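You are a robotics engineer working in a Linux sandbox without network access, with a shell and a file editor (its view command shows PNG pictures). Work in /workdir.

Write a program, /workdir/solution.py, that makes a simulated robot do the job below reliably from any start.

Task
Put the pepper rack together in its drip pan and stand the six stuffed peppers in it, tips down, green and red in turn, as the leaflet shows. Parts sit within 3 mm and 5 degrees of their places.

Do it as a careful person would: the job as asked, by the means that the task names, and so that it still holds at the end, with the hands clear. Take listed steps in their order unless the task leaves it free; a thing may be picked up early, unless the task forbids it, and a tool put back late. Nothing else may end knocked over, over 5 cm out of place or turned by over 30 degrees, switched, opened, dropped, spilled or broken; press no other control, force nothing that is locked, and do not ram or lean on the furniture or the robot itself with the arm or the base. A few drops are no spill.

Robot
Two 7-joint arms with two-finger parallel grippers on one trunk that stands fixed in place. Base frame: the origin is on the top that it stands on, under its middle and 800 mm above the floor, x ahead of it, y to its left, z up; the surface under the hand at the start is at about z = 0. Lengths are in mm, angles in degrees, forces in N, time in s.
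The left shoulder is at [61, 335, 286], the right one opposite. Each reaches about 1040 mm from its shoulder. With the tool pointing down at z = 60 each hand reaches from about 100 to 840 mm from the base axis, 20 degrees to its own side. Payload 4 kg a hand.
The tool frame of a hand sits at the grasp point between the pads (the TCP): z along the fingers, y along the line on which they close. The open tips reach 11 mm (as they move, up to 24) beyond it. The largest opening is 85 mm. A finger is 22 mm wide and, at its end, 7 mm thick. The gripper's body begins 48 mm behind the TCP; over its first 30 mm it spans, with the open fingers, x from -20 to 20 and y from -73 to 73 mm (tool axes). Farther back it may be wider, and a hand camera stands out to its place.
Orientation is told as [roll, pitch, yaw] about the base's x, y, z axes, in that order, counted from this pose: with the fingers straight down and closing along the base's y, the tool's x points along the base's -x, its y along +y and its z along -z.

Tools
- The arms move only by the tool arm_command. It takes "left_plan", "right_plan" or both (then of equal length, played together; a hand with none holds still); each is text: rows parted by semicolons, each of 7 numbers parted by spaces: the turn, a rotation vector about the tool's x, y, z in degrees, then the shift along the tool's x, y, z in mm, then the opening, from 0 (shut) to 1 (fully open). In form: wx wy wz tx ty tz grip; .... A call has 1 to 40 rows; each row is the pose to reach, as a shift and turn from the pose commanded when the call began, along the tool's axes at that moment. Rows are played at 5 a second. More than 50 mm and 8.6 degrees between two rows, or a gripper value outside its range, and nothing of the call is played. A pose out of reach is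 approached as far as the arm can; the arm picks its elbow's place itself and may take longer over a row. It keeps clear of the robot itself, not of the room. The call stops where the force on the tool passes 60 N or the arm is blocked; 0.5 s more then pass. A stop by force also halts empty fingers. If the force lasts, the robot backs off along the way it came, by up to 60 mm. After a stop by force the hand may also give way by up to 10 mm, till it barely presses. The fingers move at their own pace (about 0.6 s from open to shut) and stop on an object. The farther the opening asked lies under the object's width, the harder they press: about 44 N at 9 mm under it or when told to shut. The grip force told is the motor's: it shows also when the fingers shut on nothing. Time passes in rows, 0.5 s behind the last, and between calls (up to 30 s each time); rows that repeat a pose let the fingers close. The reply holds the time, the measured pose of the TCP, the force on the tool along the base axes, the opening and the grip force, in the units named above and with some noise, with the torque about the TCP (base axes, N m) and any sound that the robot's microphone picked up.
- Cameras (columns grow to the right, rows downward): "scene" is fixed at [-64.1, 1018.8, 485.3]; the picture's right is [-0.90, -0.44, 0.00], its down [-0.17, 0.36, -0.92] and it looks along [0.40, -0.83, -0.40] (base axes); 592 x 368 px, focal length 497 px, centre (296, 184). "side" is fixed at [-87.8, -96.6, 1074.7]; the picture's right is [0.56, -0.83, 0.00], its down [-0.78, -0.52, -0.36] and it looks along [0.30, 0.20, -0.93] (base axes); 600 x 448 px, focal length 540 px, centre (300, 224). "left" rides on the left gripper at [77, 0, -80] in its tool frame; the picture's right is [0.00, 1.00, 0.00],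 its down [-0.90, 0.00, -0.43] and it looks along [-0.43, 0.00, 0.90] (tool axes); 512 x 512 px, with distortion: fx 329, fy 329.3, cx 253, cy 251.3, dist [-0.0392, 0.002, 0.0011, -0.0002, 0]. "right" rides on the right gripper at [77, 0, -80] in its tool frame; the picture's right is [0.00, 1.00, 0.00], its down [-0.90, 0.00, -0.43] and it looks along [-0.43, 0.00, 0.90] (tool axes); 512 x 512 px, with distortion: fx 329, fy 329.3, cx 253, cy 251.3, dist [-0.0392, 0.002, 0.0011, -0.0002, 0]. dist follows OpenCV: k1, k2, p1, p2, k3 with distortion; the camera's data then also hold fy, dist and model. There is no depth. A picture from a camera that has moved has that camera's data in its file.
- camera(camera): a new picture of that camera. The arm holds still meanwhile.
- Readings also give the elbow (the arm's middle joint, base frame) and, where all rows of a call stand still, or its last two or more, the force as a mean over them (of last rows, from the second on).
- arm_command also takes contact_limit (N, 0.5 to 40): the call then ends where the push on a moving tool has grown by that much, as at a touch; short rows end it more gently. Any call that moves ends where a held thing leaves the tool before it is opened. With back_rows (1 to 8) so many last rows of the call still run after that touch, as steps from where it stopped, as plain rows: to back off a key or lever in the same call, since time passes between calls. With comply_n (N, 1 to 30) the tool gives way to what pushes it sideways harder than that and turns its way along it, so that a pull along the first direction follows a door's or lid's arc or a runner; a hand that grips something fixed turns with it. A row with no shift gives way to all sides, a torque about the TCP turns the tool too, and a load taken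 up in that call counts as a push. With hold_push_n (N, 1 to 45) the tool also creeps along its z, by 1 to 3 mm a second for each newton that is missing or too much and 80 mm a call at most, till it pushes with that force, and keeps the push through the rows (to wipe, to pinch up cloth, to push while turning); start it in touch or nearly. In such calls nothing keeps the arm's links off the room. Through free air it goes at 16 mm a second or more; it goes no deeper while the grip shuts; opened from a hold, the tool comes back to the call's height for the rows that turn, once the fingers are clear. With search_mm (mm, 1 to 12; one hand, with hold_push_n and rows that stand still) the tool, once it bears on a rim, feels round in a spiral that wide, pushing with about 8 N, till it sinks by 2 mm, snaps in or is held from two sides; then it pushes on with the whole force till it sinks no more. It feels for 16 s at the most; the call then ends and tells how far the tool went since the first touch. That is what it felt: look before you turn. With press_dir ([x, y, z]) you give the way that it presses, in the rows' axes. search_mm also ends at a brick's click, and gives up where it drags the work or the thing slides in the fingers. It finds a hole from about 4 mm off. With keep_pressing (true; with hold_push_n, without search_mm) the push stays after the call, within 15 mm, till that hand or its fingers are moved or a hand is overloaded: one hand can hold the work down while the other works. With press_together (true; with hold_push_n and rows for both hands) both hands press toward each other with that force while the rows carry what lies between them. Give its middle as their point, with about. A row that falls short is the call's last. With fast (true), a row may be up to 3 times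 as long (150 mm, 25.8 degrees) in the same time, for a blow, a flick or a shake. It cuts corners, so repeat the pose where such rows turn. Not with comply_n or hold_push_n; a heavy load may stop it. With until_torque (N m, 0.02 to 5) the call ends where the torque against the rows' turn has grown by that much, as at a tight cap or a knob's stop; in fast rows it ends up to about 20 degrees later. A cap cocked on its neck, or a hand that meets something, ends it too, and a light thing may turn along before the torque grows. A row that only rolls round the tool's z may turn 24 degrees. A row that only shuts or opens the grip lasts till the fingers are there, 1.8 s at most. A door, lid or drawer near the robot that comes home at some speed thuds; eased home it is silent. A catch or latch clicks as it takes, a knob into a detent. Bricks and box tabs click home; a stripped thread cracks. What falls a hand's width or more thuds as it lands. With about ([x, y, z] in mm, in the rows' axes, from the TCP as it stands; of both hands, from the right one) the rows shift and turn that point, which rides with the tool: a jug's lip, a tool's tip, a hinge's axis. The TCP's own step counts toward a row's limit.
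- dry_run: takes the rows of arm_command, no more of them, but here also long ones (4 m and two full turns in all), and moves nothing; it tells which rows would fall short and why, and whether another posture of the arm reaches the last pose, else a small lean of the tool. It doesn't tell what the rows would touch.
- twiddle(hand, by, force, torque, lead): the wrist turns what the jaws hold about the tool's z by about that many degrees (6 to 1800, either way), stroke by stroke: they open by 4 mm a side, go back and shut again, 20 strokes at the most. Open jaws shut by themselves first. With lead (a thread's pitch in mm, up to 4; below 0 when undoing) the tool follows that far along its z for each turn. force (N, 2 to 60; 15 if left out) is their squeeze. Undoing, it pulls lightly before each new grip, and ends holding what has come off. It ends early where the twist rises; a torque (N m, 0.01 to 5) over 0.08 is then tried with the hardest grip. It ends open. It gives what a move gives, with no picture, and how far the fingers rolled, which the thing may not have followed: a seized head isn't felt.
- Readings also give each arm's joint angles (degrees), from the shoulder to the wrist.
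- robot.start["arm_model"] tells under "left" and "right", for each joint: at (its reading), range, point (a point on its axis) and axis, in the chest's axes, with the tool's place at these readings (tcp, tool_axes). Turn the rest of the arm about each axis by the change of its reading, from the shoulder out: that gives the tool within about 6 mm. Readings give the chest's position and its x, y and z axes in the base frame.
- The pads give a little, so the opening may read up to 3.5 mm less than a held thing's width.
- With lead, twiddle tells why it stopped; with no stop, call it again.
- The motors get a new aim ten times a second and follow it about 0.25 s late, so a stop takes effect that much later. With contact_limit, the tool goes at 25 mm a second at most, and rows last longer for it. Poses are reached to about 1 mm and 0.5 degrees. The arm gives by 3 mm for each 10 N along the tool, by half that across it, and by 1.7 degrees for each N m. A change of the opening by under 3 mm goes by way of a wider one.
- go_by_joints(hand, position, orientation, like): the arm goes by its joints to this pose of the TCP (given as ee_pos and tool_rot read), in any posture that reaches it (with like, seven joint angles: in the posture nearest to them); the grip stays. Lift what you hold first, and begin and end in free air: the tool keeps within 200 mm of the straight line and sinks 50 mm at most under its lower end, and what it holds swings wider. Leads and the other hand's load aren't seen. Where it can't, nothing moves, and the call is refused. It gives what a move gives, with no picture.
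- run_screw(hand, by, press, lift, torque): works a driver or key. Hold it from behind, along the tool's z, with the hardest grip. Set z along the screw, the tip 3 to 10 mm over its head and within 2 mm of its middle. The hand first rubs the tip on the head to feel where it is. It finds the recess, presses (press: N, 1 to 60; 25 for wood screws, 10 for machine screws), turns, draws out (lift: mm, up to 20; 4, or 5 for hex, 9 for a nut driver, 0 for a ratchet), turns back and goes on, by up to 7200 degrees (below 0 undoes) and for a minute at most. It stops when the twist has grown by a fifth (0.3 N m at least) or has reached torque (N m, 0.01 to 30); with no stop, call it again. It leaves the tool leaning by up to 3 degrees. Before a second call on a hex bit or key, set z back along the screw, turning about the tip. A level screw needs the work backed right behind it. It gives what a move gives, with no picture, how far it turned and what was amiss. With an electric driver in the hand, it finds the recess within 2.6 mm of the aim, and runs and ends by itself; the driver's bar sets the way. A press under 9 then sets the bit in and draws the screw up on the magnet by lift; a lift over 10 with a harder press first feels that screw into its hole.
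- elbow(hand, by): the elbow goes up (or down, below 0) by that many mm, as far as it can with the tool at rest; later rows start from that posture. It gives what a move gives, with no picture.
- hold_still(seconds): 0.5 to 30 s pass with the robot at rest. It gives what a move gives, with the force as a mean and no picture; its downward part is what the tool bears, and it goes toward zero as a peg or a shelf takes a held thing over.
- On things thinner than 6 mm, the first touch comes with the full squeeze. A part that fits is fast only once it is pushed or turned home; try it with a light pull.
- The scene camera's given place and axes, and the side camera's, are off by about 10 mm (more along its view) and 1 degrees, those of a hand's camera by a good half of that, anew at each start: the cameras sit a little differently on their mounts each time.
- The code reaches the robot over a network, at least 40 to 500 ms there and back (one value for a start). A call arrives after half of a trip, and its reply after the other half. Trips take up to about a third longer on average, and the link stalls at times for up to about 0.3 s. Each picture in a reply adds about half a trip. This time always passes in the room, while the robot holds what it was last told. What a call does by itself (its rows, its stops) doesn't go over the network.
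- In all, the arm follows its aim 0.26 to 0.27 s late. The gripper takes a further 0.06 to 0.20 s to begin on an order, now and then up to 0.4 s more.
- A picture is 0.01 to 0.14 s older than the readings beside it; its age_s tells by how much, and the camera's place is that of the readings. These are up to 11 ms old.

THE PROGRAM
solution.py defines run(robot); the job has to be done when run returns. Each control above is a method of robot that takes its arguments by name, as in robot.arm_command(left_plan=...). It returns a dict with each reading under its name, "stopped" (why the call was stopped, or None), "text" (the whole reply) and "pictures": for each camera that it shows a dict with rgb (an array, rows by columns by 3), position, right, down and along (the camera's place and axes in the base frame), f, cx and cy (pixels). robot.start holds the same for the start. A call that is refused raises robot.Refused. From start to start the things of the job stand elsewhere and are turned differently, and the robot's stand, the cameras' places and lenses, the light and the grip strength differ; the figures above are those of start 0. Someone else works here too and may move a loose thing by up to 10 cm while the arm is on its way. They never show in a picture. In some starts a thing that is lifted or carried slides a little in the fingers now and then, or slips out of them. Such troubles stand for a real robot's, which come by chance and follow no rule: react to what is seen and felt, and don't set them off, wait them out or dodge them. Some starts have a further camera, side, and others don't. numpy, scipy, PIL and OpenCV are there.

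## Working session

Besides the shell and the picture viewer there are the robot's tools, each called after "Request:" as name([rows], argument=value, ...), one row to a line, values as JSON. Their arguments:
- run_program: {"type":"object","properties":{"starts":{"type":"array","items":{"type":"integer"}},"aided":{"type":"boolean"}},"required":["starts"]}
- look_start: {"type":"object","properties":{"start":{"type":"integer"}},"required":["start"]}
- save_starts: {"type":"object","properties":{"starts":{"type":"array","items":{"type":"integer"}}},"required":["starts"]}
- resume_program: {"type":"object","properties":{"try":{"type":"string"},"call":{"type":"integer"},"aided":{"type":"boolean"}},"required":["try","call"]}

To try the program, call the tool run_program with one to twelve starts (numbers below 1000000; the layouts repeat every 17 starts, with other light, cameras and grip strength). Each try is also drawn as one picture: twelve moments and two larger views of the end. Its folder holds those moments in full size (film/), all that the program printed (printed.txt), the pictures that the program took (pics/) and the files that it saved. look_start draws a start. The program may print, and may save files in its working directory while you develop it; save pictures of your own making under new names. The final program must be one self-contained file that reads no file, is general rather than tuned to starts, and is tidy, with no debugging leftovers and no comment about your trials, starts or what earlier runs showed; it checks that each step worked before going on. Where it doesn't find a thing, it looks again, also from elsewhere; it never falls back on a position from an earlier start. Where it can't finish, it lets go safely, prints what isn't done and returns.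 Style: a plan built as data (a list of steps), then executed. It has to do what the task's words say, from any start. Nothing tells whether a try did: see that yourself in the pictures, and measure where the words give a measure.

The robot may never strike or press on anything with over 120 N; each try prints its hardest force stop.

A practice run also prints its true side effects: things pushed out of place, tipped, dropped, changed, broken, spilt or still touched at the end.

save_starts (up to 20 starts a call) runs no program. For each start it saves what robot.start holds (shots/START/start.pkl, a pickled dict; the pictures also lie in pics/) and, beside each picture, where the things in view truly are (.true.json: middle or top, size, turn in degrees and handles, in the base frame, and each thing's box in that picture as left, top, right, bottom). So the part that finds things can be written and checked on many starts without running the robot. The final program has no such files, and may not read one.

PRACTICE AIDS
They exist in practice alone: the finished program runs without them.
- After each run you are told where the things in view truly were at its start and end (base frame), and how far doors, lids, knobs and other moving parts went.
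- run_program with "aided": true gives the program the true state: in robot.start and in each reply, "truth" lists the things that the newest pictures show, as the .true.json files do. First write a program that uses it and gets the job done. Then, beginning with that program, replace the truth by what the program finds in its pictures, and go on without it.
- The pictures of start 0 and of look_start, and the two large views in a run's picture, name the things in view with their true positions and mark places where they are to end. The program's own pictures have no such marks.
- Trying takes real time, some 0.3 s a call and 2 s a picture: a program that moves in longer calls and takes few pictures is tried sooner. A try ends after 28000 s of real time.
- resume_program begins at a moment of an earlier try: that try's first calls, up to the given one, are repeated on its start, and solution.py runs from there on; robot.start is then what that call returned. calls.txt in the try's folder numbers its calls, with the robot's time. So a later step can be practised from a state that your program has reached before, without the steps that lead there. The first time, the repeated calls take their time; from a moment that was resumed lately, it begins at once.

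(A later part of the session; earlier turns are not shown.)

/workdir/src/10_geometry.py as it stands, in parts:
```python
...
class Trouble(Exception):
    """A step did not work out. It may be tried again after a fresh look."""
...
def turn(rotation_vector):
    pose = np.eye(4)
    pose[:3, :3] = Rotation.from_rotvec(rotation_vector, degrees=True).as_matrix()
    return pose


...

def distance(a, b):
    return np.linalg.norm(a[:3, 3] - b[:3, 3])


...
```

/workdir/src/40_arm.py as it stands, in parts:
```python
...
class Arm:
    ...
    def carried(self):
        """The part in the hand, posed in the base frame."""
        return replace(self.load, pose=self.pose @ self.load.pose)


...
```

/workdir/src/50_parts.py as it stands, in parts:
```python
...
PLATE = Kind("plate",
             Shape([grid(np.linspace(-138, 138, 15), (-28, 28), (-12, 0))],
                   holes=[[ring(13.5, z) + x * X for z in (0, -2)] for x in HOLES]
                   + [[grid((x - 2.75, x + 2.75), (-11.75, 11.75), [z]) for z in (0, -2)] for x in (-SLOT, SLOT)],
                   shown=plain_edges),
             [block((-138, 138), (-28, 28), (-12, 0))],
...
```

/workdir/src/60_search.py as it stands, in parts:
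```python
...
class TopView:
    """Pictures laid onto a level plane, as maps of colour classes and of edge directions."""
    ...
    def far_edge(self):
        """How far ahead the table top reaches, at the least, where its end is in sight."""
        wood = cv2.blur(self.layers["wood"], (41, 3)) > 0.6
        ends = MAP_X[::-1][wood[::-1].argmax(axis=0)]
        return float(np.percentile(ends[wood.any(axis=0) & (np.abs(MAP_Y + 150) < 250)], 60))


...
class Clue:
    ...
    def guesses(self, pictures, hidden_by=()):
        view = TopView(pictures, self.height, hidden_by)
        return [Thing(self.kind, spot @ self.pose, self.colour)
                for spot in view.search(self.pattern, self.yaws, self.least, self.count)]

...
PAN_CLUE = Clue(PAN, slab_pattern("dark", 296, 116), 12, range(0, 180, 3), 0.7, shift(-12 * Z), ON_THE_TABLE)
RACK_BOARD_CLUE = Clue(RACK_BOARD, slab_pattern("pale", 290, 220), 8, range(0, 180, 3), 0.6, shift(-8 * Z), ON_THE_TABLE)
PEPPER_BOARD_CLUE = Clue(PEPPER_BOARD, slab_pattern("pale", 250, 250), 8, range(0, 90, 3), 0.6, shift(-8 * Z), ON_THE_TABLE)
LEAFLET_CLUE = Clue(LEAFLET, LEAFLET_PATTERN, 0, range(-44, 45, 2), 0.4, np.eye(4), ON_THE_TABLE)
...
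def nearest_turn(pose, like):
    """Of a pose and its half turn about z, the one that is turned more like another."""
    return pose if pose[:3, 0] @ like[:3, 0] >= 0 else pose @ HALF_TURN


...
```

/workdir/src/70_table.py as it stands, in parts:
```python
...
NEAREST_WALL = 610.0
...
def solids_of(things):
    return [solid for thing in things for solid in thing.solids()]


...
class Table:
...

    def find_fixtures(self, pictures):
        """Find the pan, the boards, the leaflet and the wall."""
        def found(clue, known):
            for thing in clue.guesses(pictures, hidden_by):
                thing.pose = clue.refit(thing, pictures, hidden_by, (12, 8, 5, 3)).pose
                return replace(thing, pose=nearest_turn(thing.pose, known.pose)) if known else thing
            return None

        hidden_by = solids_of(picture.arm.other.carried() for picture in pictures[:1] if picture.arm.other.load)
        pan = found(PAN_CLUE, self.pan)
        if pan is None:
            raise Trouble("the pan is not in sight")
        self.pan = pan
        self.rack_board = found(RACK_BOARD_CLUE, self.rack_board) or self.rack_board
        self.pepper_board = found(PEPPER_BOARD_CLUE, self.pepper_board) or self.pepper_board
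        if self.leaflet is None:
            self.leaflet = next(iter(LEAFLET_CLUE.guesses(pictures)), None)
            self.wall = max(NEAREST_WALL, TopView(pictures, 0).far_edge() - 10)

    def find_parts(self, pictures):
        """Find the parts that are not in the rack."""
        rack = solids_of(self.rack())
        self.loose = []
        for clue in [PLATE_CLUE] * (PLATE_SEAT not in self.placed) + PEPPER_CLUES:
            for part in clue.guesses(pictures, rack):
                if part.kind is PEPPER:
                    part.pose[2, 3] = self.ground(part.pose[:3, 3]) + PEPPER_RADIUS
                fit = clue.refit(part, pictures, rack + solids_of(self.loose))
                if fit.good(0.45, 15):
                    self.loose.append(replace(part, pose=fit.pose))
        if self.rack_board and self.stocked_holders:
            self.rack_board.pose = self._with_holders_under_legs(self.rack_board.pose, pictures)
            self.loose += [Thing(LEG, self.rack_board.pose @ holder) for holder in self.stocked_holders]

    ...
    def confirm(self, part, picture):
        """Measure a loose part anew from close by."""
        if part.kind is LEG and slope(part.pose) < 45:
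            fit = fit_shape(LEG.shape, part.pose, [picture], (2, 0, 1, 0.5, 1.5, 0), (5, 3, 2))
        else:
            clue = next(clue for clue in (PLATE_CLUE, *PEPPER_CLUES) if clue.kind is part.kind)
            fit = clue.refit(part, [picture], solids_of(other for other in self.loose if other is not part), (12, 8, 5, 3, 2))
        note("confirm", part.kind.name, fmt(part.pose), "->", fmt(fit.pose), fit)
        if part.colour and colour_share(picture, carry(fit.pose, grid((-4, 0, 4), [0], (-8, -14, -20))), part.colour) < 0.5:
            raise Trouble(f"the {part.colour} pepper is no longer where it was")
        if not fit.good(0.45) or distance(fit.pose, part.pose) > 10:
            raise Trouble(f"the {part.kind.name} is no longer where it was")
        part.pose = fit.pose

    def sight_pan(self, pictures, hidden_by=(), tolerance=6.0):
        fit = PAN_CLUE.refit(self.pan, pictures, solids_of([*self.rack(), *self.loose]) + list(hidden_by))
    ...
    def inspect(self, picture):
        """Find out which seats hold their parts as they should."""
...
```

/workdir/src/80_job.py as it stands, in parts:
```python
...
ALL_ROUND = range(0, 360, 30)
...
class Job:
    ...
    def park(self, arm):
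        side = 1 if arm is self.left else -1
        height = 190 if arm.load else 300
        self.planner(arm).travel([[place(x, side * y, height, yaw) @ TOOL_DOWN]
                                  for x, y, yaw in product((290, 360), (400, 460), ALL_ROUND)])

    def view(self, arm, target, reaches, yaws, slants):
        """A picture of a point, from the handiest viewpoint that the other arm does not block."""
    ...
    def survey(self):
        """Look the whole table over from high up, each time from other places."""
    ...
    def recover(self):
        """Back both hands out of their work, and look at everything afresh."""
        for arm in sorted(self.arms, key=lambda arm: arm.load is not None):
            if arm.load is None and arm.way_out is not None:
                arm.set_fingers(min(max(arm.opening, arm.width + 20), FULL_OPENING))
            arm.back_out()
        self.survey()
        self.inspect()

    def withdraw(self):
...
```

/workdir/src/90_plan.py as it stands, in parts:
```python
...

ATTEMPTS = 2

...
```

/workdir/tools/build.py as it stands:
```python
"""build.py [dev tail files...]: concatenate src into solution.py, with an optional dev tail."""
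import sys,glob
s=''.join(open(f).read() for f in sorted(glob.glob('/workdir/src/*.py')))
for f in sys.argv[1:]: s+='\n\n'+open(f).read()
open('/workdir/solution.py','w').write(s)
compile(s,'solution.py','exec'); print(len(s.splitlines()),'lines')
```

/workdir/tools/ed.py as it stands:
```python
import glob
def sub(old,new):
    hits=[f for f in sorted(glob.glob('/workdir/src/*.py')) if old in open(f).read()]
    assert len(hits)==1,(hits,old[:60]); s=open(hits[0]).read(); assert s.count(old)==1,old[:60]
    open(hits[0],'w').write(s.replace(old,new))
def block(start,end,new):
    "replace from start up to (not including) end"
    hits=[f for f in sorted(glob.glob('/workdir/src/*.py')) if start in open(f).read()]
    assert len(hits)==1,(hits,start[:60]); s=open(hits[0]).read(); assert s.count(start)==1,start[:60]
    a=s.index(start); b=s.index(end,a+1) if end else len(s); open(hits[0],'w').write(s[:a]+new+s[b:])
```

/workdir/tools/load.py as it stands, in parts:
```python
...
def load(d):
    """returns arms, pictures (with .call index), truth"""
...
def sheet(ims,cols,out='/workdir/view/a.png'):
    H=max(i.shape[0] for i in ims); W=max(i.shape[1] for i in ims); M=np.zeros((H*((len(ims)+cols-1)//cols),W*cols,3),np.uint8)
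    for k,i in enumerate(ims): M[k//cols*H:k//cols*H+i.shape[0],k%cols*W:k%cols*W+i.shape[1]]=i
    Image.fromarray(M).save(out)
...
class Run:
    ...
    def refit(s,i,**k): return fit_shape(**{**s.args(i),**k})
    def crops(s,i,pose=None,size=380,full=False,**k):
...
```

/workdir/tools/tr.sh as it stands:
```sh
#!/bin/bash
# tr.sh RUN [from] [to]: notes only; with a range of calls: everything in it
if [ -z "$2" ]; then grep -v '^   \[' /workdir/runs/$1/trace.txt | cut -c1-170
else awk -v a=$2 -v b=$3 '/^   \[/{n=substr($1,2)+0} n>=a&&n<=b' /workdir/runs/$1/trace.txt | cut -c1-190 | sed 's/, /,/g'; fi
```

```bash
cd /workdir; python3 - <<'E'
exec(open('tools/ed.py').read())
sub('''        part.pose = fit.pose

    def sight_pan''','''        part.pose = unrolled(fit.pose) if part.kind is PLATE else fit.pose

    def sight_pan''')
sub('''def distance(a, b):''','''def unrolled(pose):
    """A pose turned about its x axis till its y axis is level."""
    return pose @ turn(-np.degrees(np.arctan2(pose[2, 1], pose[2, 2])) * X)


def distance(a, b):''')
block('    def find_fixtures(self, pictures):','    def find_parts','''    def _find(self, clue, known, pictures):
        hidden_by = solids_of(picture.arm.other.carried() for picture in pictures[:1] if picture.arm.other.load)
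        for thing in clue.guesses(pictures, hidden_by):
            pose = clue.refit(thing, pictures, hidden_by, (12, 8, 5, 3)).pose
            return replace(thing, pose=nearest_turn(pose, known.pose) if known else pose)
        return None

    def find_pan(self, pictures):
        pan = self._find(PAN_CLUE, self.pan, pictures)
        if pan is None:
            raise Trouble("the pan is not in sight")
        self.pan = pan

    def find_fixtures(self, pictures):
        """Find the pan, the boards, the leaflet and the wall."""
        self.find_pan(pictures)
        self.rack_board = self._find(RACK_BOARD_CLUE, self.rack_board, pictures) or self.rack_board
        self.pepper_board = self._find(PEPPER_BOARD_CLUE, self.pepper_board, pictures) or self.pepper_board
        if self.leaflet is None:
            self.leaflet = next(iter(LEAFLET_CLUE.guesses(pictures)), None)
            self.wall = max(NEAREST_WALL, TopView(pictures, 0).far_edge() - 10)

''')
sub('''        self.survey()
        self.inspect()
''','''        loaded = [arm for arm in self.arms if arm.load]
        if loaded:
            self.park(loaded[0])
            self.table.find_pan([self.view(loaded[0].other, self.table.pan.pose[:3, 3], (420, 380), ALL_ROUND, (5, 15))])
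        else:
            self.survey()
        self.inspect()
''')
sub('ATTEMPTS = 2','ATTEMPTS = 3')
E
python3 tools/build.py tools/rec.py tools/dev.py
```

```text
1620 lines
```

Request:
run_program(starts=[0,3,4,24], aided=true)

```text
start 0: the program ran to its end; ended at 386 s after 179 calls; force stops 0; side effects: none; picture: runs/012_start0/film.png
truly, at the start (base frame, mm): drip pan middle [294.0, 104.0, 10.0], turned -157.0 degrees; rack leg middle [193.0, 507.0, 44.0], turned -78.0 degrees; rack leg middle [213.0, 409.0, 44.0], turned -78.0 degrees; holed rack plate middle [311.0, 481.0, 22.0], turned -78.0 degrees; green stuffed pepper middle [270.0, -148.0, 24.0], turned -101.0 degrees; red stuffed pepper middle [256.0, -222.0, 24.0], turned -101.0 degrees; green stuffed pepper middle [369.0, -244.0, 24.0], turned -101.0 degrees; red stuffed pepper middle [242.0, -296.0, 24.0], turned -101.0 degrees; green stuffed pepper middle [355.0, -317.0, 24.0], turned -101.0 degrees; red stuffed pepper middle [383.0, -170.0, 24.0], turned -101.0 degrees; pepper board middle [316.0, -237.0, 6.0], turned -101.0 degrees; leaflet middle [519.0, 463.0, 133.0], turned -90.0 degrees
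truly, at the end (base frame, mm): drip pan middle [294.0, 104.0, 10.0], turned -157.0 degrees; rack leg middle [410.0, 153.0, 40.0], turned -158.0 degrees; rack leg middle [178.0, 56.0, 40.0], turned -158.0 degrees; holed rack plate middle [293.0, 104.0, 56.0], turned -157.0 degrees; green stuffed pepper middle [277.0, 98.0, 66.0], turned 54.0 degrees; red stuffed pepper middle [256.0, -222.0, 24.0], turned -101.0 degrees; green stuffed pepper middle [211.0, 70.0, 66.0], turned 55.0 degrees; red stuffed pepper middle [242.0, -296.0, 24.0], turned -101.0 degrees; green stuffed pepper middle [343.0, 124.0, 66.0], turned -166.0 degrees; red stuffed pepper middle [383.0, -170.0, 24.0], turned -101.0 degrees; pepper board middle [316.0, -236.0, 6.0], turned -101.0 degrees
stand a green pepper in hole 5: the pepper does not sit as it should
stand leg 1 in its socket: no  leg is in sight
stand leg 1 in its socket: the pan is not in sight
stand leg 1 in its socket: no  leg is in sight
not done: stand leg 1 in its socket
not done: stand leg 2 in its socket
not done: lay the plate over the tabs
not done: stand a green pepper in hole 1
not done: stand a green pepper in hole 3
not done: stand a green pepper in hole 5
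not done: stand a red pepper in hole 2
not done: stand a red pepper in hole 4
not done: stand a red pepper in hole 6
not done: take the hands clear

start 3: the program ran to its end; ended at 369 s after 152 calls; force stops 0; side effects: none; picture: runs/012_start3/film.png
truly, at the start (base frame, mm): drip pan middle [289.0, 66.0, 10.0], turned -10.0 degrees; rack leg middle [236.0, 396.0, 44.0], turned -84.0 degrees; rack leg middle [247.0, 296.0, 44.0], turned -84.0 degrees; holed rack plate middle [350.0, 358.0, 22.0], turned -84.0 degrees; green stuffed pepper middle [259.0, -188.0, 24.0], turned -103.0 degrees; red stuffed pepper middle [242.0, -262.0, 24.0], turned -103.0 degrees; green stuffed pepper middle [355.0, -287.0, 24.0], turned -103.0 degrees; red stuffed pepper middle [226.0, -335.0, 24.0], turned -103.0 degrees; green stuffed pepper middle [338.0, -360.0, 24.0], turned -103.0 degrees; red stuffed pepper middle [371.0, -213.0, 24.0], turned -103.0 degrees; pepper board middle [302.0, -278.0, 6.0], turned -103.0 degrees; leaflet middle [551.0, 406.0, 133.0], turned -88.0 degrees
truly, at the end (base frame, mm): drip pan middle [289.0, 66.0, 10.0], turned -10.0 degrees; rack leg middle [165.0, 87.0, 40.0], turned 170.0 degrees; rack leg middle [413.0, 45.0, 40.0], turned 170.0 degrees; holed rack plate middle [288.0, 66.0, 56.0], turned -10.0 degrees; green stuffed pepper middle [259.0, -188.0, 24.0], turned -102.0 degrees; red stuffed pepper middle [242.0, -261.0, 24.0], turned -103.0 degrees; green stuffed pepper middle [377.0, 51.0, 66.0], turned 163.0 degrees; red stuffed pepper middle [226.0, -335.0, 24.0], turned -103.0 degrees; green stuffed pepper middle [305.0, 63.0, 66.0], turned 161.0 degrees; red stuffed pepper middle [371.0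, -213.0, 24.0], turned -103.0 degrees; pepper board middle [302.0, -278.0, 6.0], turned -102.0 degrees; rack board middle [301.0, 352.0, 13.0], turned -84.0 degrees
stand a green pepper in hole 3: the pepper does not sit as it should
stand leg 1 in its socket: no  leg is in sight
stand leg 1 in its socket: no  leg is in sight
stand leg 1 in its socket: no  leg is in sight
not done: stand leg 1 in its socket
not done: stand leg 2 in its socket
not done: stand a green pepper in hole 5
not done: stand a red pepper in hole 2
not done: stand a red pepper in hole 4
not done: stand a red pepper in hole 6
not done: take the hands clear

start 4: the program ran to its end; ended at 403 s after 188 calls; force stops 0; side effects: none; picture: runs/012_start4/film.png
truly, at the start (base frame, mm): drip pan middle [431.0, 6.0, 10.0], turned 131.0 degrees; rack leg middle [293.0, 406.0, 44.0], turned -95.0 degrees; rack leg middle [284.0, 306.0, 44.0], turned -95.0 degrees; holed rack plate middle [320.0, 485.0, 10.0], turned 176.0 degrees; green stuffed pepper middle [334.0, -248.0, 24.0], turned -84.0 degrees; red stuffed pepper middle [341.0, -323.0, 24.0], turned -84.0 degrees; green stuffed pepper middle [456.0, -311.0, 24.0], turned -84.0 degrees; red stuffed pepper middle [349.0, -397.0, 24.0], turned -84.0 degrees; green stuffed pepper middle [463.0, -386.0, 24.0], turned -84.0 degrees; red stuffed pepper middle [448.0, -237.0, 24.0], turned -84.0 degrees; pepper board middle [403.0, -320.0, 6.0], turned -84.0 degrees; leaflet middle [592.0, 390.0, 133.0], turned -90.0 degrees; rack board middle [348.0, 350.0, 13.0], turned -95.0 degrees
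truly, at the end (base frame, mm): drip pan middle [431.0, 6.0, 10.0], turned 131.0 degrees; rack leg middle [348.0, 100.0, 40.0], turned 131.0 degrees; rack leg middle [514.0, -89.0, 40.0], turned 131.0 degrees; holed rack plate middle [431.0, 5.0, 56.0], turned 131.0 degrees; green stuffed pepper middle [396.0, 47.0, 66.0], turned 164.0 degrees; red stuffed pepper middle [341.0, -323.0, 24.0], turned -84.0 degrees; green stuffed pepper middle [490.0, -61.0, 66.0], turned 144.0 degrees; red stuffed pepper middle [349.0, -397.0, 24.0], turned -84.0 degrees; green stuffed pepper middle [442.0, -8.0, 66.0], turned 143.0 degrees; red stuffed pepper middle [448.0, -237.0, 24.0], turned -84.0 degrees; pepper board middle [403.0, -320.0, 6.0], turned -84.0 degrees; leaflet middle [592.0, 390.0, 133.0], turned -90.0 degrees; rack board middle [348.0, 357.0, 13.0], turned -96.0 degrees
lay the plate over the tabs: the left arm has no clear way to its goal
stand a green pepper in hole 5: the pepper does not sit as it should
stand leg 1 in its socket: no  leg is in sight
stand leg 1 in its socket: no  leg is in sight
stand leg 1 in its socket: no  leg is in sight
not done: stand leg 1 in its socket
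not done: stand leg 2 in its socket
not done: stand a red pepper in hole 2
not done: stand a red pepper in hole 4
not done: stand a red pepper in hole 6
not done: take the hands clear

start 24: the program ran to its end; ended at 103 s after 42 calls; force stops 0; side effects: none; picture: runs/012_start24/film.png
truly, at the start (base frame, mm): drip pan middle [371.0, 71.0, 10.0], turned -5.0 degrees; rack leg middle [233.0, 453.0, 44.0], turned -85.0 degrees; rack leg middle [243.0, 354.0, 44.0], turned -85.0 degrees; holed rack plate middle [214.0, 202.0, 6.0], turned 175.0 degrees; green stuffed pepper middle [229.0, -208.0, 24.0], turned -73.0 degrees; red stuffed pepper middle [251.0, -280.0, 24.0], turned -73.0 degrees; green stuffed pepper middle [361.0, -247.0, 24.0], turned -73.0 degrees; red stuffed pepper middle [273.0, -352.0, 24.0], turned -73.0 degrees; green stuffed pepper middle [383.0, -319.0, 24.0], turned -73.0 degrees; red stuffed pepper middle [340.0, -175.0, 24.0], turned -73.0 degrees; pepper board middle [311.0, -265.0, 6.0], turned -73.0 degrees; leaflet middle [553.0, 436.0, 133.0], turned -90.0 degrees; rack board middle [298.0, 409.0, 13.0], turned -85.0 degrees
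truly, at the end (base frame, mm): drip pan middle [371.0, 71.0, 10.0], turned -5.0 degrees; rack leg middle [364.0, 169.0, 10.0], turned 172.0 degrees; rack leg middle [243.0, 354.0, 44.0], turned -85.0 degrees; holed rack plate middle [214.0, 202.0, 6.0], turned 175.0 degrees; green stuffed pepper middle [229.0, -208.0, 24.0], turned -73.0 degrees; red stuffed pepper middle [251.0, -280.0, 24.0], turned -73.0 degrees; green stuffed pepper middle [361.0, -247.0, 24.0], turned -73.0 degrees; red stuffed pepper middle [273.0, -352.0, 24.0], turned -73.0 degrees; green stuffed pepper middle [383.0, -319.0, 24.0], turned -73.0 degrees; red stuffed pepper middle [340.0, -175.0, 24.0], turned -73.0 degrees; rack board middle [298.0, 410.0, 13.0], turned -85.0 degrees; leaflet middle [553.0, 436.0, 133.0], turned -90.0 degrees; pepper board middle [311.0, -265.0, 6.0], turned -73.0 degrees
stand leg 1 in its socket: the leg slipped out of the left hand
stand leg 1 in its socket: the right arm has no clear way to its goal
stand leg 1 in its socket: the right arm has no clear way to its goal
not done: stand leg 1 in its socket
not done: stand leg 2 in its socket
not done: lay the plate over the tabs
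not done: stand a green pepper in hole 1
not done: stand a green pepper in hole 3
not done: stand a green pepper in hole 5
not done: stand a red pepper in hole 2
not done: stand a red pepper in hole 4
not done: stand a red pepper in hole 6
not done: take the hands clear
```

```bash
cd /workdir; for s in 0 3 4; do echo "-- $s"; tools/tr.sh 012_start$s | grep -v '^measure pepper.* 0\.[0-3]' | awk '/== lay the plate/{p=1} p' | head -64 | grep -v 'confirm pan' | cut -c1-110; done | head -150
```

```text
-- 0
== lay the plate over the tabs
confirm plate (311.3,480.8,28.9|101.9 s6.1) -> (310.4,481.5,28.2|101.9 s0.1) 0.98/146 #46
load plate [-0.2  0.2  0.3  0.2 -0.  -0.3] 0.94/294 #47
tips [array([-126.1,    0. ,   76.1]), array([125.7,   0.1,  76.1])]
load plate [ 0.1  0.  -0.   0.  -0.  -0.1] 0.93/333 #49
plate ends (-0.8,0.1,0.7|-0.1 s0.1)
measure plate (-0.6,0.4,0.3|-0.1 s0.1) 0.94/325 #51
== stand a green pepper in hole 1
confirm pepper (374.2,-244.7,24.5|-100.8 s89.2) -> (373.0,-244.9,24.0|-100.9 s90.3) 0.96/80 #58
load pepper [-0.   1.7  0.7  1.2  0.2 -1.3] 0.84/98 #59
load pepper [ 1.1  0.1 -0.   2.1  0.1 -1.4] 0.95/94 #60
measure plate (-0.7,-0.1,1.7|-0.2 s0.8) 0.90/89 #61
pepper ends (0.3,-0.2,0.9|20.1 s0.2)
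measure plate (-0.7,0.4,0.3|-0.1 s0.1) 0.93/301 #63
measure pepper (0.1,-0.4,1.9|-0.0 s2.7) 1.00/25 #64
== stand a green pepper in hole 3
confirm pepper (275.3,-149.3,25.0|-100.6 s90.2) -> (274.3,-149.5,24.8|-100.9 s91.1) 0.96/81 #70
load pepper [ 0.1  1.1  0.4 -0.1  0.3 -0.3] 0.92/88 #71
load pepper [ 2.  -0.3  0.1  1.4  0.1 -0.7] 0.98/95 #72
measure plate (-0.7,0.3,0.6|-0.3 s0.2) 1.00/118 #73
pepper ends (-0.3,0.1,0.9|20.1 s0.1)
measure plate (-0.4,2.1,0.1|-1.1 s0.2) 0.63/272 #75
measure pepper (-0.2,-3.8,2.3|1.0 s3.0) 1.00/25 #76
measure pepper (-0.1,-2.1,2.1|0.9 s2.1) 1.00/23 #78
== stand a green pepper in hole 5
confirm pepper (360.7,-318.4,24.2|-100.4 s89.5) -> (358.7,-318.2,23.9|-100.9 s90.3) 0.93/82 #82
load pepper [ 0.1  0.1  0.5  1.3  0.2 -1.2] 0.87/86 #83
load pepper [ 0.4  0.2  0.1  0.7 -0.  -1.4] 0.95/95 #84
measure plate (-0.8,0.6,0.7|-0.2 s0.2) 0.94/136 #85
pepper ends (-0.0,-0.5,0.6|159.2 s0.3)
measure plate (1.2,5.5,-3.9|0.2 s5.8) 0.66/235 #87
measure leg (0.0,0.0,0.2|-0.0 s0.4) 0.25/20 #88
measure leg (0.0,0.0,0.2|0.0 s0.1) 0.41/32 #89
!! the pepper does not sit as it should
measure plate (-0.6,0.5,0.2|-0.1 s0.1) 0.71/328 #98
measure pepper (0.2,0.0,0.9|0.0 s2.5) 1.00/23 #99
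measure pepper (0.2,0.0,1.6|0.0 s2.3) 1.00/23 #101
measure pepper (-0.1,-0.1,1.0|-0.0 s2.7) 1.00/23 #103
== stand leg 1 in its socket
!! no  leg is in sight
!! the pan is not in sight
measure plate (-0.9,5.1,-2.9|-0.2 s6.4) 0.70/235 #112
measure leg (0.1,-0.0,0.1|-0.0 s0.1) 0.19/32 #113
measure leg (0.0,0.0,0.0|-0.0 s0.3) 0.34/29 #114
== stand leg 1 in its socket
!! no  leg is in sight
-- 3
== lay the plate over the tabs
confirm plate (350.4,357.9,27.8|96.3 s0.9) -> (350.5,357.8,28.3|96.2 s0.2) 0.99/147 #46
load plate [-0.3 -0.3  0.3 -1.5 -0.1  0.5] 0.90/247 #47
tips [array([-125.5,   -0.5,   76.4]), array([126.2,  -0.3,  76.2])]
load plate [ 0.5 -0.  -0.2 -0.1  0.   0.2] 0.83/333 #49
plate ends (1.7,-0.7,0.7|0.0 s0.7)
measure plate (0.7,-0.1,-0.1|0.2 s0.6) 0.97/335 #51
== stand a green pepper in hole 1
confirm pepper (360.2,-288.0,23.9|-102.1 s89.3) -> (358.3,-287.8,23.5|-102.6 s89.5) 0.96/90 #58
load pepper [-0.2  0.8 -0.3 -0.5  0.1 -0.3] 0.96/97 #59
load pepper [ 0.4 -0.8 -0.   0.9 -0.  -0.2] 0.99/104 #60
measure plate (0.5,-0.2,0.0|0.1 s0.6) 0.92/66 #61
pepper ends (-0.7,1.2,0.8|-19.9 s0.1)
measure plate (0.7,-0.1,-0.2|0.2 s0.7) 0.95/307 #63
measure pepper (-0.3,0.3,0.7|-0.1 s2.3) 1.00/26 #64
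== stand a green pepper in hole 3
confirm pepper (343.8,-361.6,24.4|-102.4 s89.8) -> (342.1,-360.8,23.9|-102.5 s89.8) 0.94/89 #70
load pepper [-0.1  0.5 -0.4  1.   0.1  0.8] 0.95/104 #71
load pepper [ 0.3 -0.6  0.1  1.6 -0.  -0.2] 0.98/103 #72
measure plate (0.7,-0.1,0.2|0.1 s0.7) 1.00/106 #73
pepper ends (1.3,1.3,1.1|-20.0 s0.2)
measure plate (0.6,-3.0,-3.1|1.7 s2.3) 0.56/272 #75
measure leg (-0.3,-0.0,0.2|0.0 s0.1) 0.45/33 #76
measure leg (0.1,-0.0,0.0|-0.0 s0.4) 0.38/29 #77
!! the pepper does not sit as it should
measure plate (0.6,-0.1,-0.3|0.2 s0.6) 0.89/334 #87
measure pepper (-0.1,0.2,0.6|-0.0 s2.4) 1.00/26 #88
measure pepper (0.2,0.2,0.4|-0.0 s2.7) 1.00/24 #90
== stand leg 1 in its socket
!! no  leg is in sight
measure plate (0.7,-2.3,-1.8|1.5 s1.7) 0.52/277 #102
measure leg (-0.1,-0.0,0.1|0.0 s0.2) 0.44/34 #103
measure leg (0.2,-0.0,-0.1|-0.0 s0.4) 0.41/29 #104
== stand leg 1 in its socket
!! no  leg is in sight
measure plate (0.5,-0.1,-0.3|0.2 s0.7) 0.90/334 #114
measure pepper (-0.1,0.3,0.6|-0.0 s2.4) 1.00/26 #115
measure pepper (0.3,0.2,0.6|-0.0 s2.8) 1.00/24 #117
== stand leg 1 in its socket
!! no  leg is in sight
-- 4
== lay the plate over the tabs
noway left 0 finite 0 of 50
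!! the left arm has no clear way to its goal
measure plate (-0.4,-0.8,-0.6|0.2 s0.5) 0.33/320 #57
measure leg (-0.3,-0.0,0.3|0.0 s0.1) 0.96/28 #58
measure leg (-0.3,0.1,0.3|-0.0 s0.4) 0.94/32 #59
== lay the plate over the tabs
confirm plate (317.0,487.6,18.9|174.8 s19.7) -> (319.5,486.3,15.7|175.8 s9.0) 1.00/197 #60
slides 0.54/357 #61 0.96/364 #70
load plate [-7.7  0.1  1.5  1.  -0.5  2.9] 0.96/364 #70
tips [array([-125.9,   -0.3,   76.3]), array([125.4,  -0.4,  76.3])]
load plate [-0.2  0.  -0.  -0.1  0.1  0.3] 0.94/377 #81
plate ends (-0.2,0.0,0.4|0.0 s0.3)
measure plate (-0.4,0.8,0.1|0.1 s0.1) 0.97/318 #83
== stand a green pepper in hole 1
confirm pepper (460.3,-311.0,24.4|-84.2 s89.6) -> (460.3,-310.9,24.1|-84.3 s90.5) 0.95/79 #90
load pepper [-0.   0.2  0.7 -0.5  0.1  1.8] 0.85/98 #91
load pepper [ 0.4  0.1  0.1  2.3 -0.2 -2.7] 0.98/94 #92
measure plate (-0.2,0.9,0.1|-0.0 s0.2) 0.97/127 #93
pepper ends (0.5,-0.7,1.1|0.2 s0.2)
measure plate (-0.3,0.8,-0.2|0.0 s0.1) 0.98/290 #95
measure pepper (0.3,0.1,0.3|-0.0 s1.9) 1.00/24 #96
== stand a green pepper in hole 3
confirm pepper (468.0,-385.7,24.3|-84.1 s89.3) -> (467.5,-385.4,23.9|-84.3 s89.9) 0.97/79 #102
load pepper [ 0.   0.8  0.7  1.7  0.1 -1. ] 0.88/92 #103
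load pepper [ 0.5  0.1 -0.   0.4 -0.2 -2.8] 0.96/92 #104
measure plate (-0.0,1.0,-0.2|0.1 s0.1) 0.95/154 #105
pepper ends (0.3,0.8,1.3|0.1 s0.1)
measure plate (-0.3,0.7,-0.1|0.0 s0.1) 0.92/266 #107
measure pepper (0.4,0.1,0.5|-0.0 s2.2) 1.00/24 #108
measure pepper (0.4,0.3,1.3|0.0 s0.7) 1.00/23 #110
== stand a green pepper in hole 5
confirm pepper (339.2,-247.7,24.4|-84.1 s89.9) -> (338.2,-247.9,24.3|-84.4 s90.4) 0.96/76 #114
load pepper [-0.1  0.4 -0.3  1.5  0.1 -1.3] 0.91/81 #115
load pepper [ 0.5 -0.8 -0.1  1.6 -0.1 -1.5] 1.00/92 #116
measure plate (0.4,0.7,-0.3|0.0 s0.2) 1.00/120 #117
pepper ends (-0.1,-1.6,1.3|20.0 s0.1)
measure plate (-1.8,6.1,-2.9|-0.3 s4.8) 0.54/226 #119
measure leg (0.0,-0.1,0.6|0.0 s0.4) 0.31/32 #120
measure leg (-0.2,0.1,0.5|-0.0 s0.2) 0.45/29 #121
!! the pepper does not sit as it should
measure plate (-0.4,0.9,-0.3|0.0 s0.1) 0.78/318 #130
measure pepper (0.2,0.0,-0.2|0.0 s1.6) 1.00/21 #131
measure pepper (0.2,0.2,1.1|-0.0 s1.4) 1.00/22 #133
measure pepper (0.2,-0.1,0.6|0.0 s2.0) 1.00/23 #135
== stand leg 1 in its socket
!! no  leg is in sight
measure plate (2.5,6.5,-4.0|0.6 s4.9) 0.60/230 #144
measure leg (-0.2,0.0,-0.1|0.0 s0.3) 0.48/21 #145
measure leg (0.4,0.0,0.3|0.0 s0.1) 0.38/32 #146
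== stand leg 1 in its socket
!! no  leg is in sight
measure plate (-0.4,0.7,-0.2|-0.0 s0.1) 0.82/319 #155
measure pepper (0.2,-0.0,0.3|0.0 s2.0) 1.00/24 #156
measure pepper (0.2,0.1,1.6|0.0 s1.0) 1.00/23 #158
```

```bash
cd /workdir; cat > tools/t.py <<'E'
exec(open('tools/load.py').read())
ims=[]
for d,I in (('012_start0',(87,98)),('012_start3',(75,)),('012_start4',(119,))):
    r=Run(d)
    for i in I: ims+=r.crops(i,size=740,pose=r.F[i]['guess'])
sheet(ims,2)
E
python3 tools/t.py
```

```text
(no output)
```

View /workdir/view/a.png

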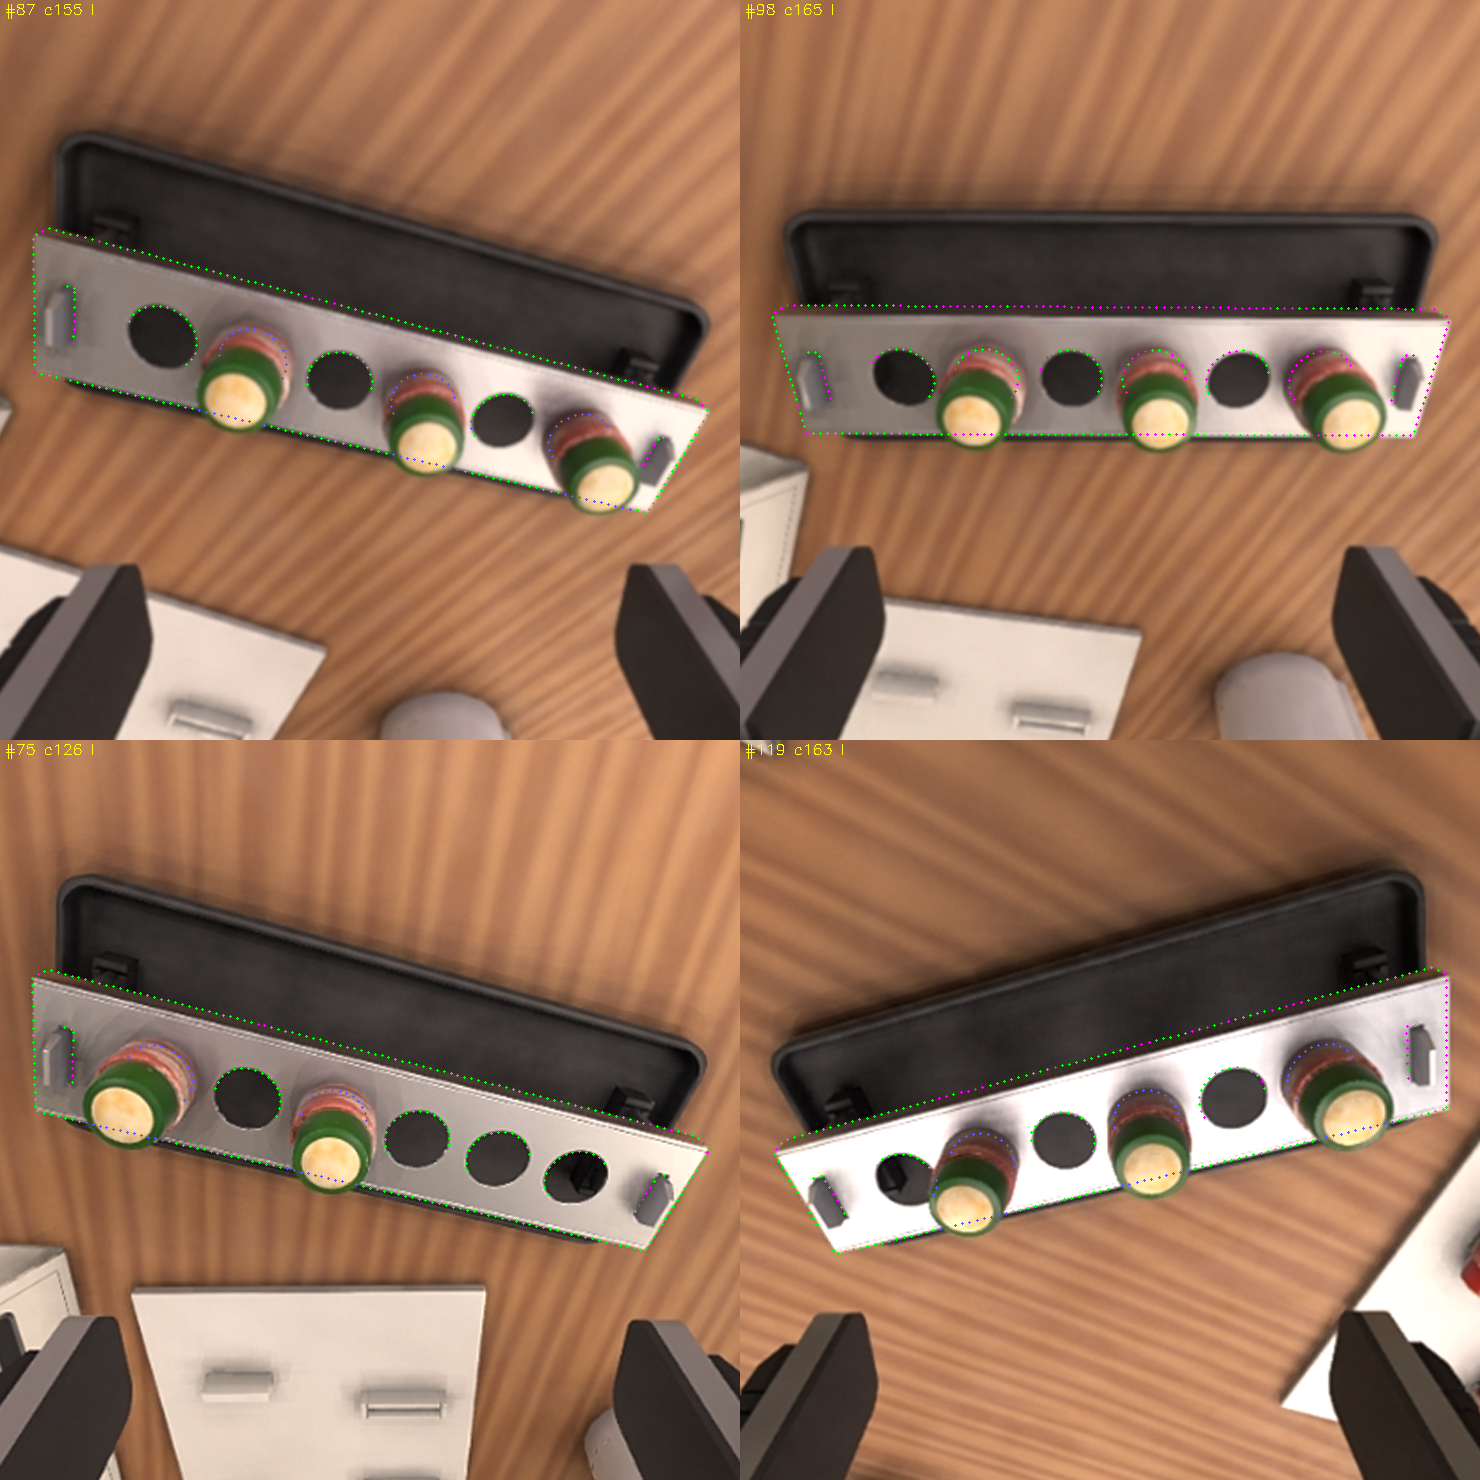

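```bash
cd /workdir; tools/tr.sh 012_start24 19 42 | cut -c1-230; python3 - <<'E'
import pickle
st,log=pickle.load(open('runs/012_start24/log.pkl','rb'))
for i,(n,k,r) in enumerate(log):
    if not isinstance(r,str) and r.get('stopped'): print(i+1,r['text'][:900])
    if n=='camera' and i>24: print(i+1,[t for t in r['truth'] if 'leg' in t['name']])
E
```

```text
   [19] t49 left rows2 [238.3,452.9,121.6] [0.4,23.1,5.8] w 30.8 0.1 F [0.0,-0.3,-0.9]  
   [20] t52 left rows12 feel [238.1,454.7,74.4] [0.1,23.1,5.4] w 30.8 0.0 F [0.5,-0.4,-0.4]  
   [21] t53 left rows2 [238.2,454.7,74.3] [0.1,23.1,5.4] w 4.0 21.7 F [0.2,0.7,0.1]  
   [22] t55 left rows7 [239.3,454.8,134.3] [0.1,23.1,5.4] w 4.0 22.4 F [-0.9,-0.7,-0.9]  
   [23] t60 left rows19 [494.9,56.1,104.5] [-0.3,23.4,-94.7] w 0.1 20.7 F [-0.3,0.8,-0.1] stopped in row 19 (left hand): the held thing left the tool; the commanded pose is now the mea
!! the leg slipped out of the left hand
   [24] t62 right rows7 [301.9,-226.3,339.0] [-0.2,15.6,120.2] w 85.3 0.0 F [-0.1,-0.3,0.6]  
   [25] pic right
   [26] t64 left rows2 [494.8,56.4,104.7] [-0.3,23.4,-94.7] w 84.8 0.0 F [0.3,-0.5,-0.6]  
   [27] t67 left rows10 [337.4,65.9,341.2] [0.0,15.3,-90.2] w 84.8 0.1 F [0.2,0.1,0.0]  
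   [28] pic left
   [29] t70 left rows11 [310.0,408.4,339.0] [-0.1,15.4,-89.8] w 84.8 0.0 F [-0.4,-0.8,-0.4]  
   [30] pic left
   [31] t78 left rows11 [380.5,98.6,218.7] [0.2,-4.5,-110.0] w 84.8 0.0 F [-0.1,0.3,0.4]  
   [32] pic left
confirm pan (370.5,71.8,0.0|175.2 s0.0) -> (370.6,71.2,0.0|175.2 s0.0) 1.00/142 #43
measure plate (-0.4,3.0,-1.4|0.2 s0.8) 0.33/321 #44
measure leg (-0.0,0.2,0.3|-0.0 s2.7) 0.22/32 #45
measure leg (-0.1,0.2,-0.5|-0.0 s3.1) 0.31/29 #46
== stand leg 1 in its socket
   [33] t82 left rows11 [290.8,402.4,302.1] [0.1,-0.1,-119.9] w 84.8 0.1 F [-0.1,-0.4,-0.4]  
noway right 0 finite 0 of 18
!! the right arm has no clear way to its goal
   [34] t85 right rows7 [429.2,-336.5,340.4] [-0.1,15.5,89.9] w 85.3 0.1 F [-0.5,1.0,0.6]  
   [35] pic right
   [36] t89 left rows15 [445.6,-30.7,340.5] [0.0,15.7,179.8] w 84.8 0.1 F [-1.1,0.9,0.5]  
   [37] pic left
   [38] t92 left rows11 [420.6,296.7,341.8] [0.1,15.5,-120.0] w 84.8 0.1 F [-0.2,0.1,-0.2]  
   [39] pic left
   [40] t99 left rows8 [383.2,99.2,224.3] [0.1,-4.5,-110.2] w 84.8 0.1 F [-0.1,0.6,0.6]  
   [41] pic left
confirm pan (371.5,71.6,0.0|174.9 s0.0) -> (370.9,71.3,0.0|175.2 s0.0) 1.00/138 #57
measure plate (-1.5,3.2,-1.1|-0.0 s0.8) 0.33/318 #58
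measure leg (-0.1,0.2,0.3|0.0 s3.4) 0.25/32 #59
measure leg (0.0,0.2,-0.4|-0.0 s2.8) 0.26/27 #60
== stand leg 1 in its socket
   [42] t103 left rows11 [289.1,399.5,297.7] [0.1,-0.2,-119.7] w 84.8 0.1 F [0.2,1.1,-0.5]  
noway right 1 finite 0 of 18
!! the right arm has no clear way to its goal
23 time_s: 59.8
left_ee_pos: [494.9, 56.1, 104.5]
left_tool_rot: [-0.3, 23.4, -94.7]
left_ft_force: [-0.3, 0.8, -0.1]
left_mean force: [1.39, -3.45, 0.58]
left_wrist_torque: [-0.02, 0.03, 0.02]
left_width: 0.1
left_finger_force: 20.7
left_joint angles: [62.5, 53.7, 39.5, 74.9, -11.1, 71.6, -113.7]
left_elbow: [222.2, 29.5, 530.5]
right_ee_pos: [289.8, -400.3, 297.3]
right_tool_rot: [0.0, 0.0, 90.0]
right_ft_force: [0.2, -0.2, 0.1]
right_mean force: [0.36, 0.13, 1.65]
right_wrist_torque: [-0.01, -0.01, -0.02]
right_width: 85.3
right_finger_force: 0.0
right_joint angles: [27.5, -11.8, 36.7, 116.7, 7.3, 72.9, -83.6]
right_elbow: [-10.5, -375.3, 697.9]
left joints allow a turn about the tool's z of: [330.0, -90.0]
chest position: [0.1, 0.1, 285.7]
chest axes: [[1.0, 0.0, 0.0], [0.0, 1.0, 0.0], [0.0, 0.0, 1.0]]
heard: thud
stopped in row 19 (left hand): the held thing left the tool; the commande
28 [{'name': 'rack leg', 'centre': [364.0, 169.0, 10.0], 'size': [4.0, 46.0, 72.0], 'yaw': 172.0, 'tilt': 76, 'foot_top_z': [0.0, 21.0]}, {'name': 'rack leg', 'centre': [243.0, 354.0, 44.0], 'size': [4.0, 46.0, 72.0], 'yaw': -85.0, 'tilt': 0, 'foot_top_z': [8.0, 80.0]}]
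30 [{'name': 'rack leg', 'centre': [364.0, 169.0, 10.0], 'size': [4.0, 46.0, 72.0], 'yaw': 172.0, 'tilt': 76, 'foot_top_z': [0.0, 21.0]}, {'name': 'rack leg', 'centre': [243.0, 354.0, 44.0], 'size': [4.0, 46.0, 72.0], 'yaw': -85.0, 'tilt': 0, 'foot_top_z': [8.0, 80.0]}]
32 [{'name': 'rack leg', 'centre': [364.0, 169.0, 10.0], 'size': [4.0, 46.0, 72.0], 'yaw': 172.0, 'tilt': 76, 'foot_top_z': [0.0, 21.0]}, {'name': 'rack leg', 'centre': [243.0, 354.0, 44.0], 'size': [4.0, 46.0, 72.0], 'yaw': -85.0, 'tilt': 0, 'foot_top_z': [8.0, 80.0]}]
35 [{'name': 'rack leg', 'centre': [364.0, 169.0, 10.0], 'size': [4.0, 46.0, 72.0], 'yaw': 172.0, 'tilt': 76, 'foot_top_z': [0.0, 21.0]}, {'name': 'rack leg', 'centre': [243.0, 354.0, 44.0], 'size': [4.0, 46.0, 72.0], 'yaw': -85.0, 'tilt': 0, 'foot_top_z': [8.0, 80.0]}]
37 [{'name': 'rack leg', 'centre': [364.0, 169.0, 10.0], 'size': [4.0, 46.0, 72.0], 'yaw': 172.0, 'tilt': 76, 'foot_top_z': [0.0, 21.0]}, {'name': 'rack leg', 'centre': [243.0, 354.0, 44.0], 'size': [4.0, 46.0, 72.0], 'yaw': -85.0, 'tilt': 0, 'foot_top_z': [8.0, 80.0]}]
39 [{'name': 'rack leg', 'centre': [364.0, 169.0, 10.0], 'size': [4.0, 46.0, 72.0], 'yaw': 172.0, 'tilt': 76, 'foot_top_z': [0.0, 21.0]}, {'name': 'rack leg', 'centre': [243.0, 354.0, 44.0], 'size': [4.0, 46.0, 72.0], 'yaw': -85.0, 'tilt': 0, 'foot_top_z': [8.0, 80.0]}]
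41 [{'name': 'rack leg', 'centre': [364.0, 169.0, 10.0], 'size': [4.0, 46.0, 72.0], 'yaw': 172.0, 'tilt': 76, 'foot_top_z': [0.0, 21.0]}, {'name': 'rack leg', 'centre': [243.0, 354.0, 44.0], 'size': [4.0, 46.0, 72.0], 'yaw': -85.0, 'tilt': 0, 'foot_top_z': [8.0, 80.0]}]
```

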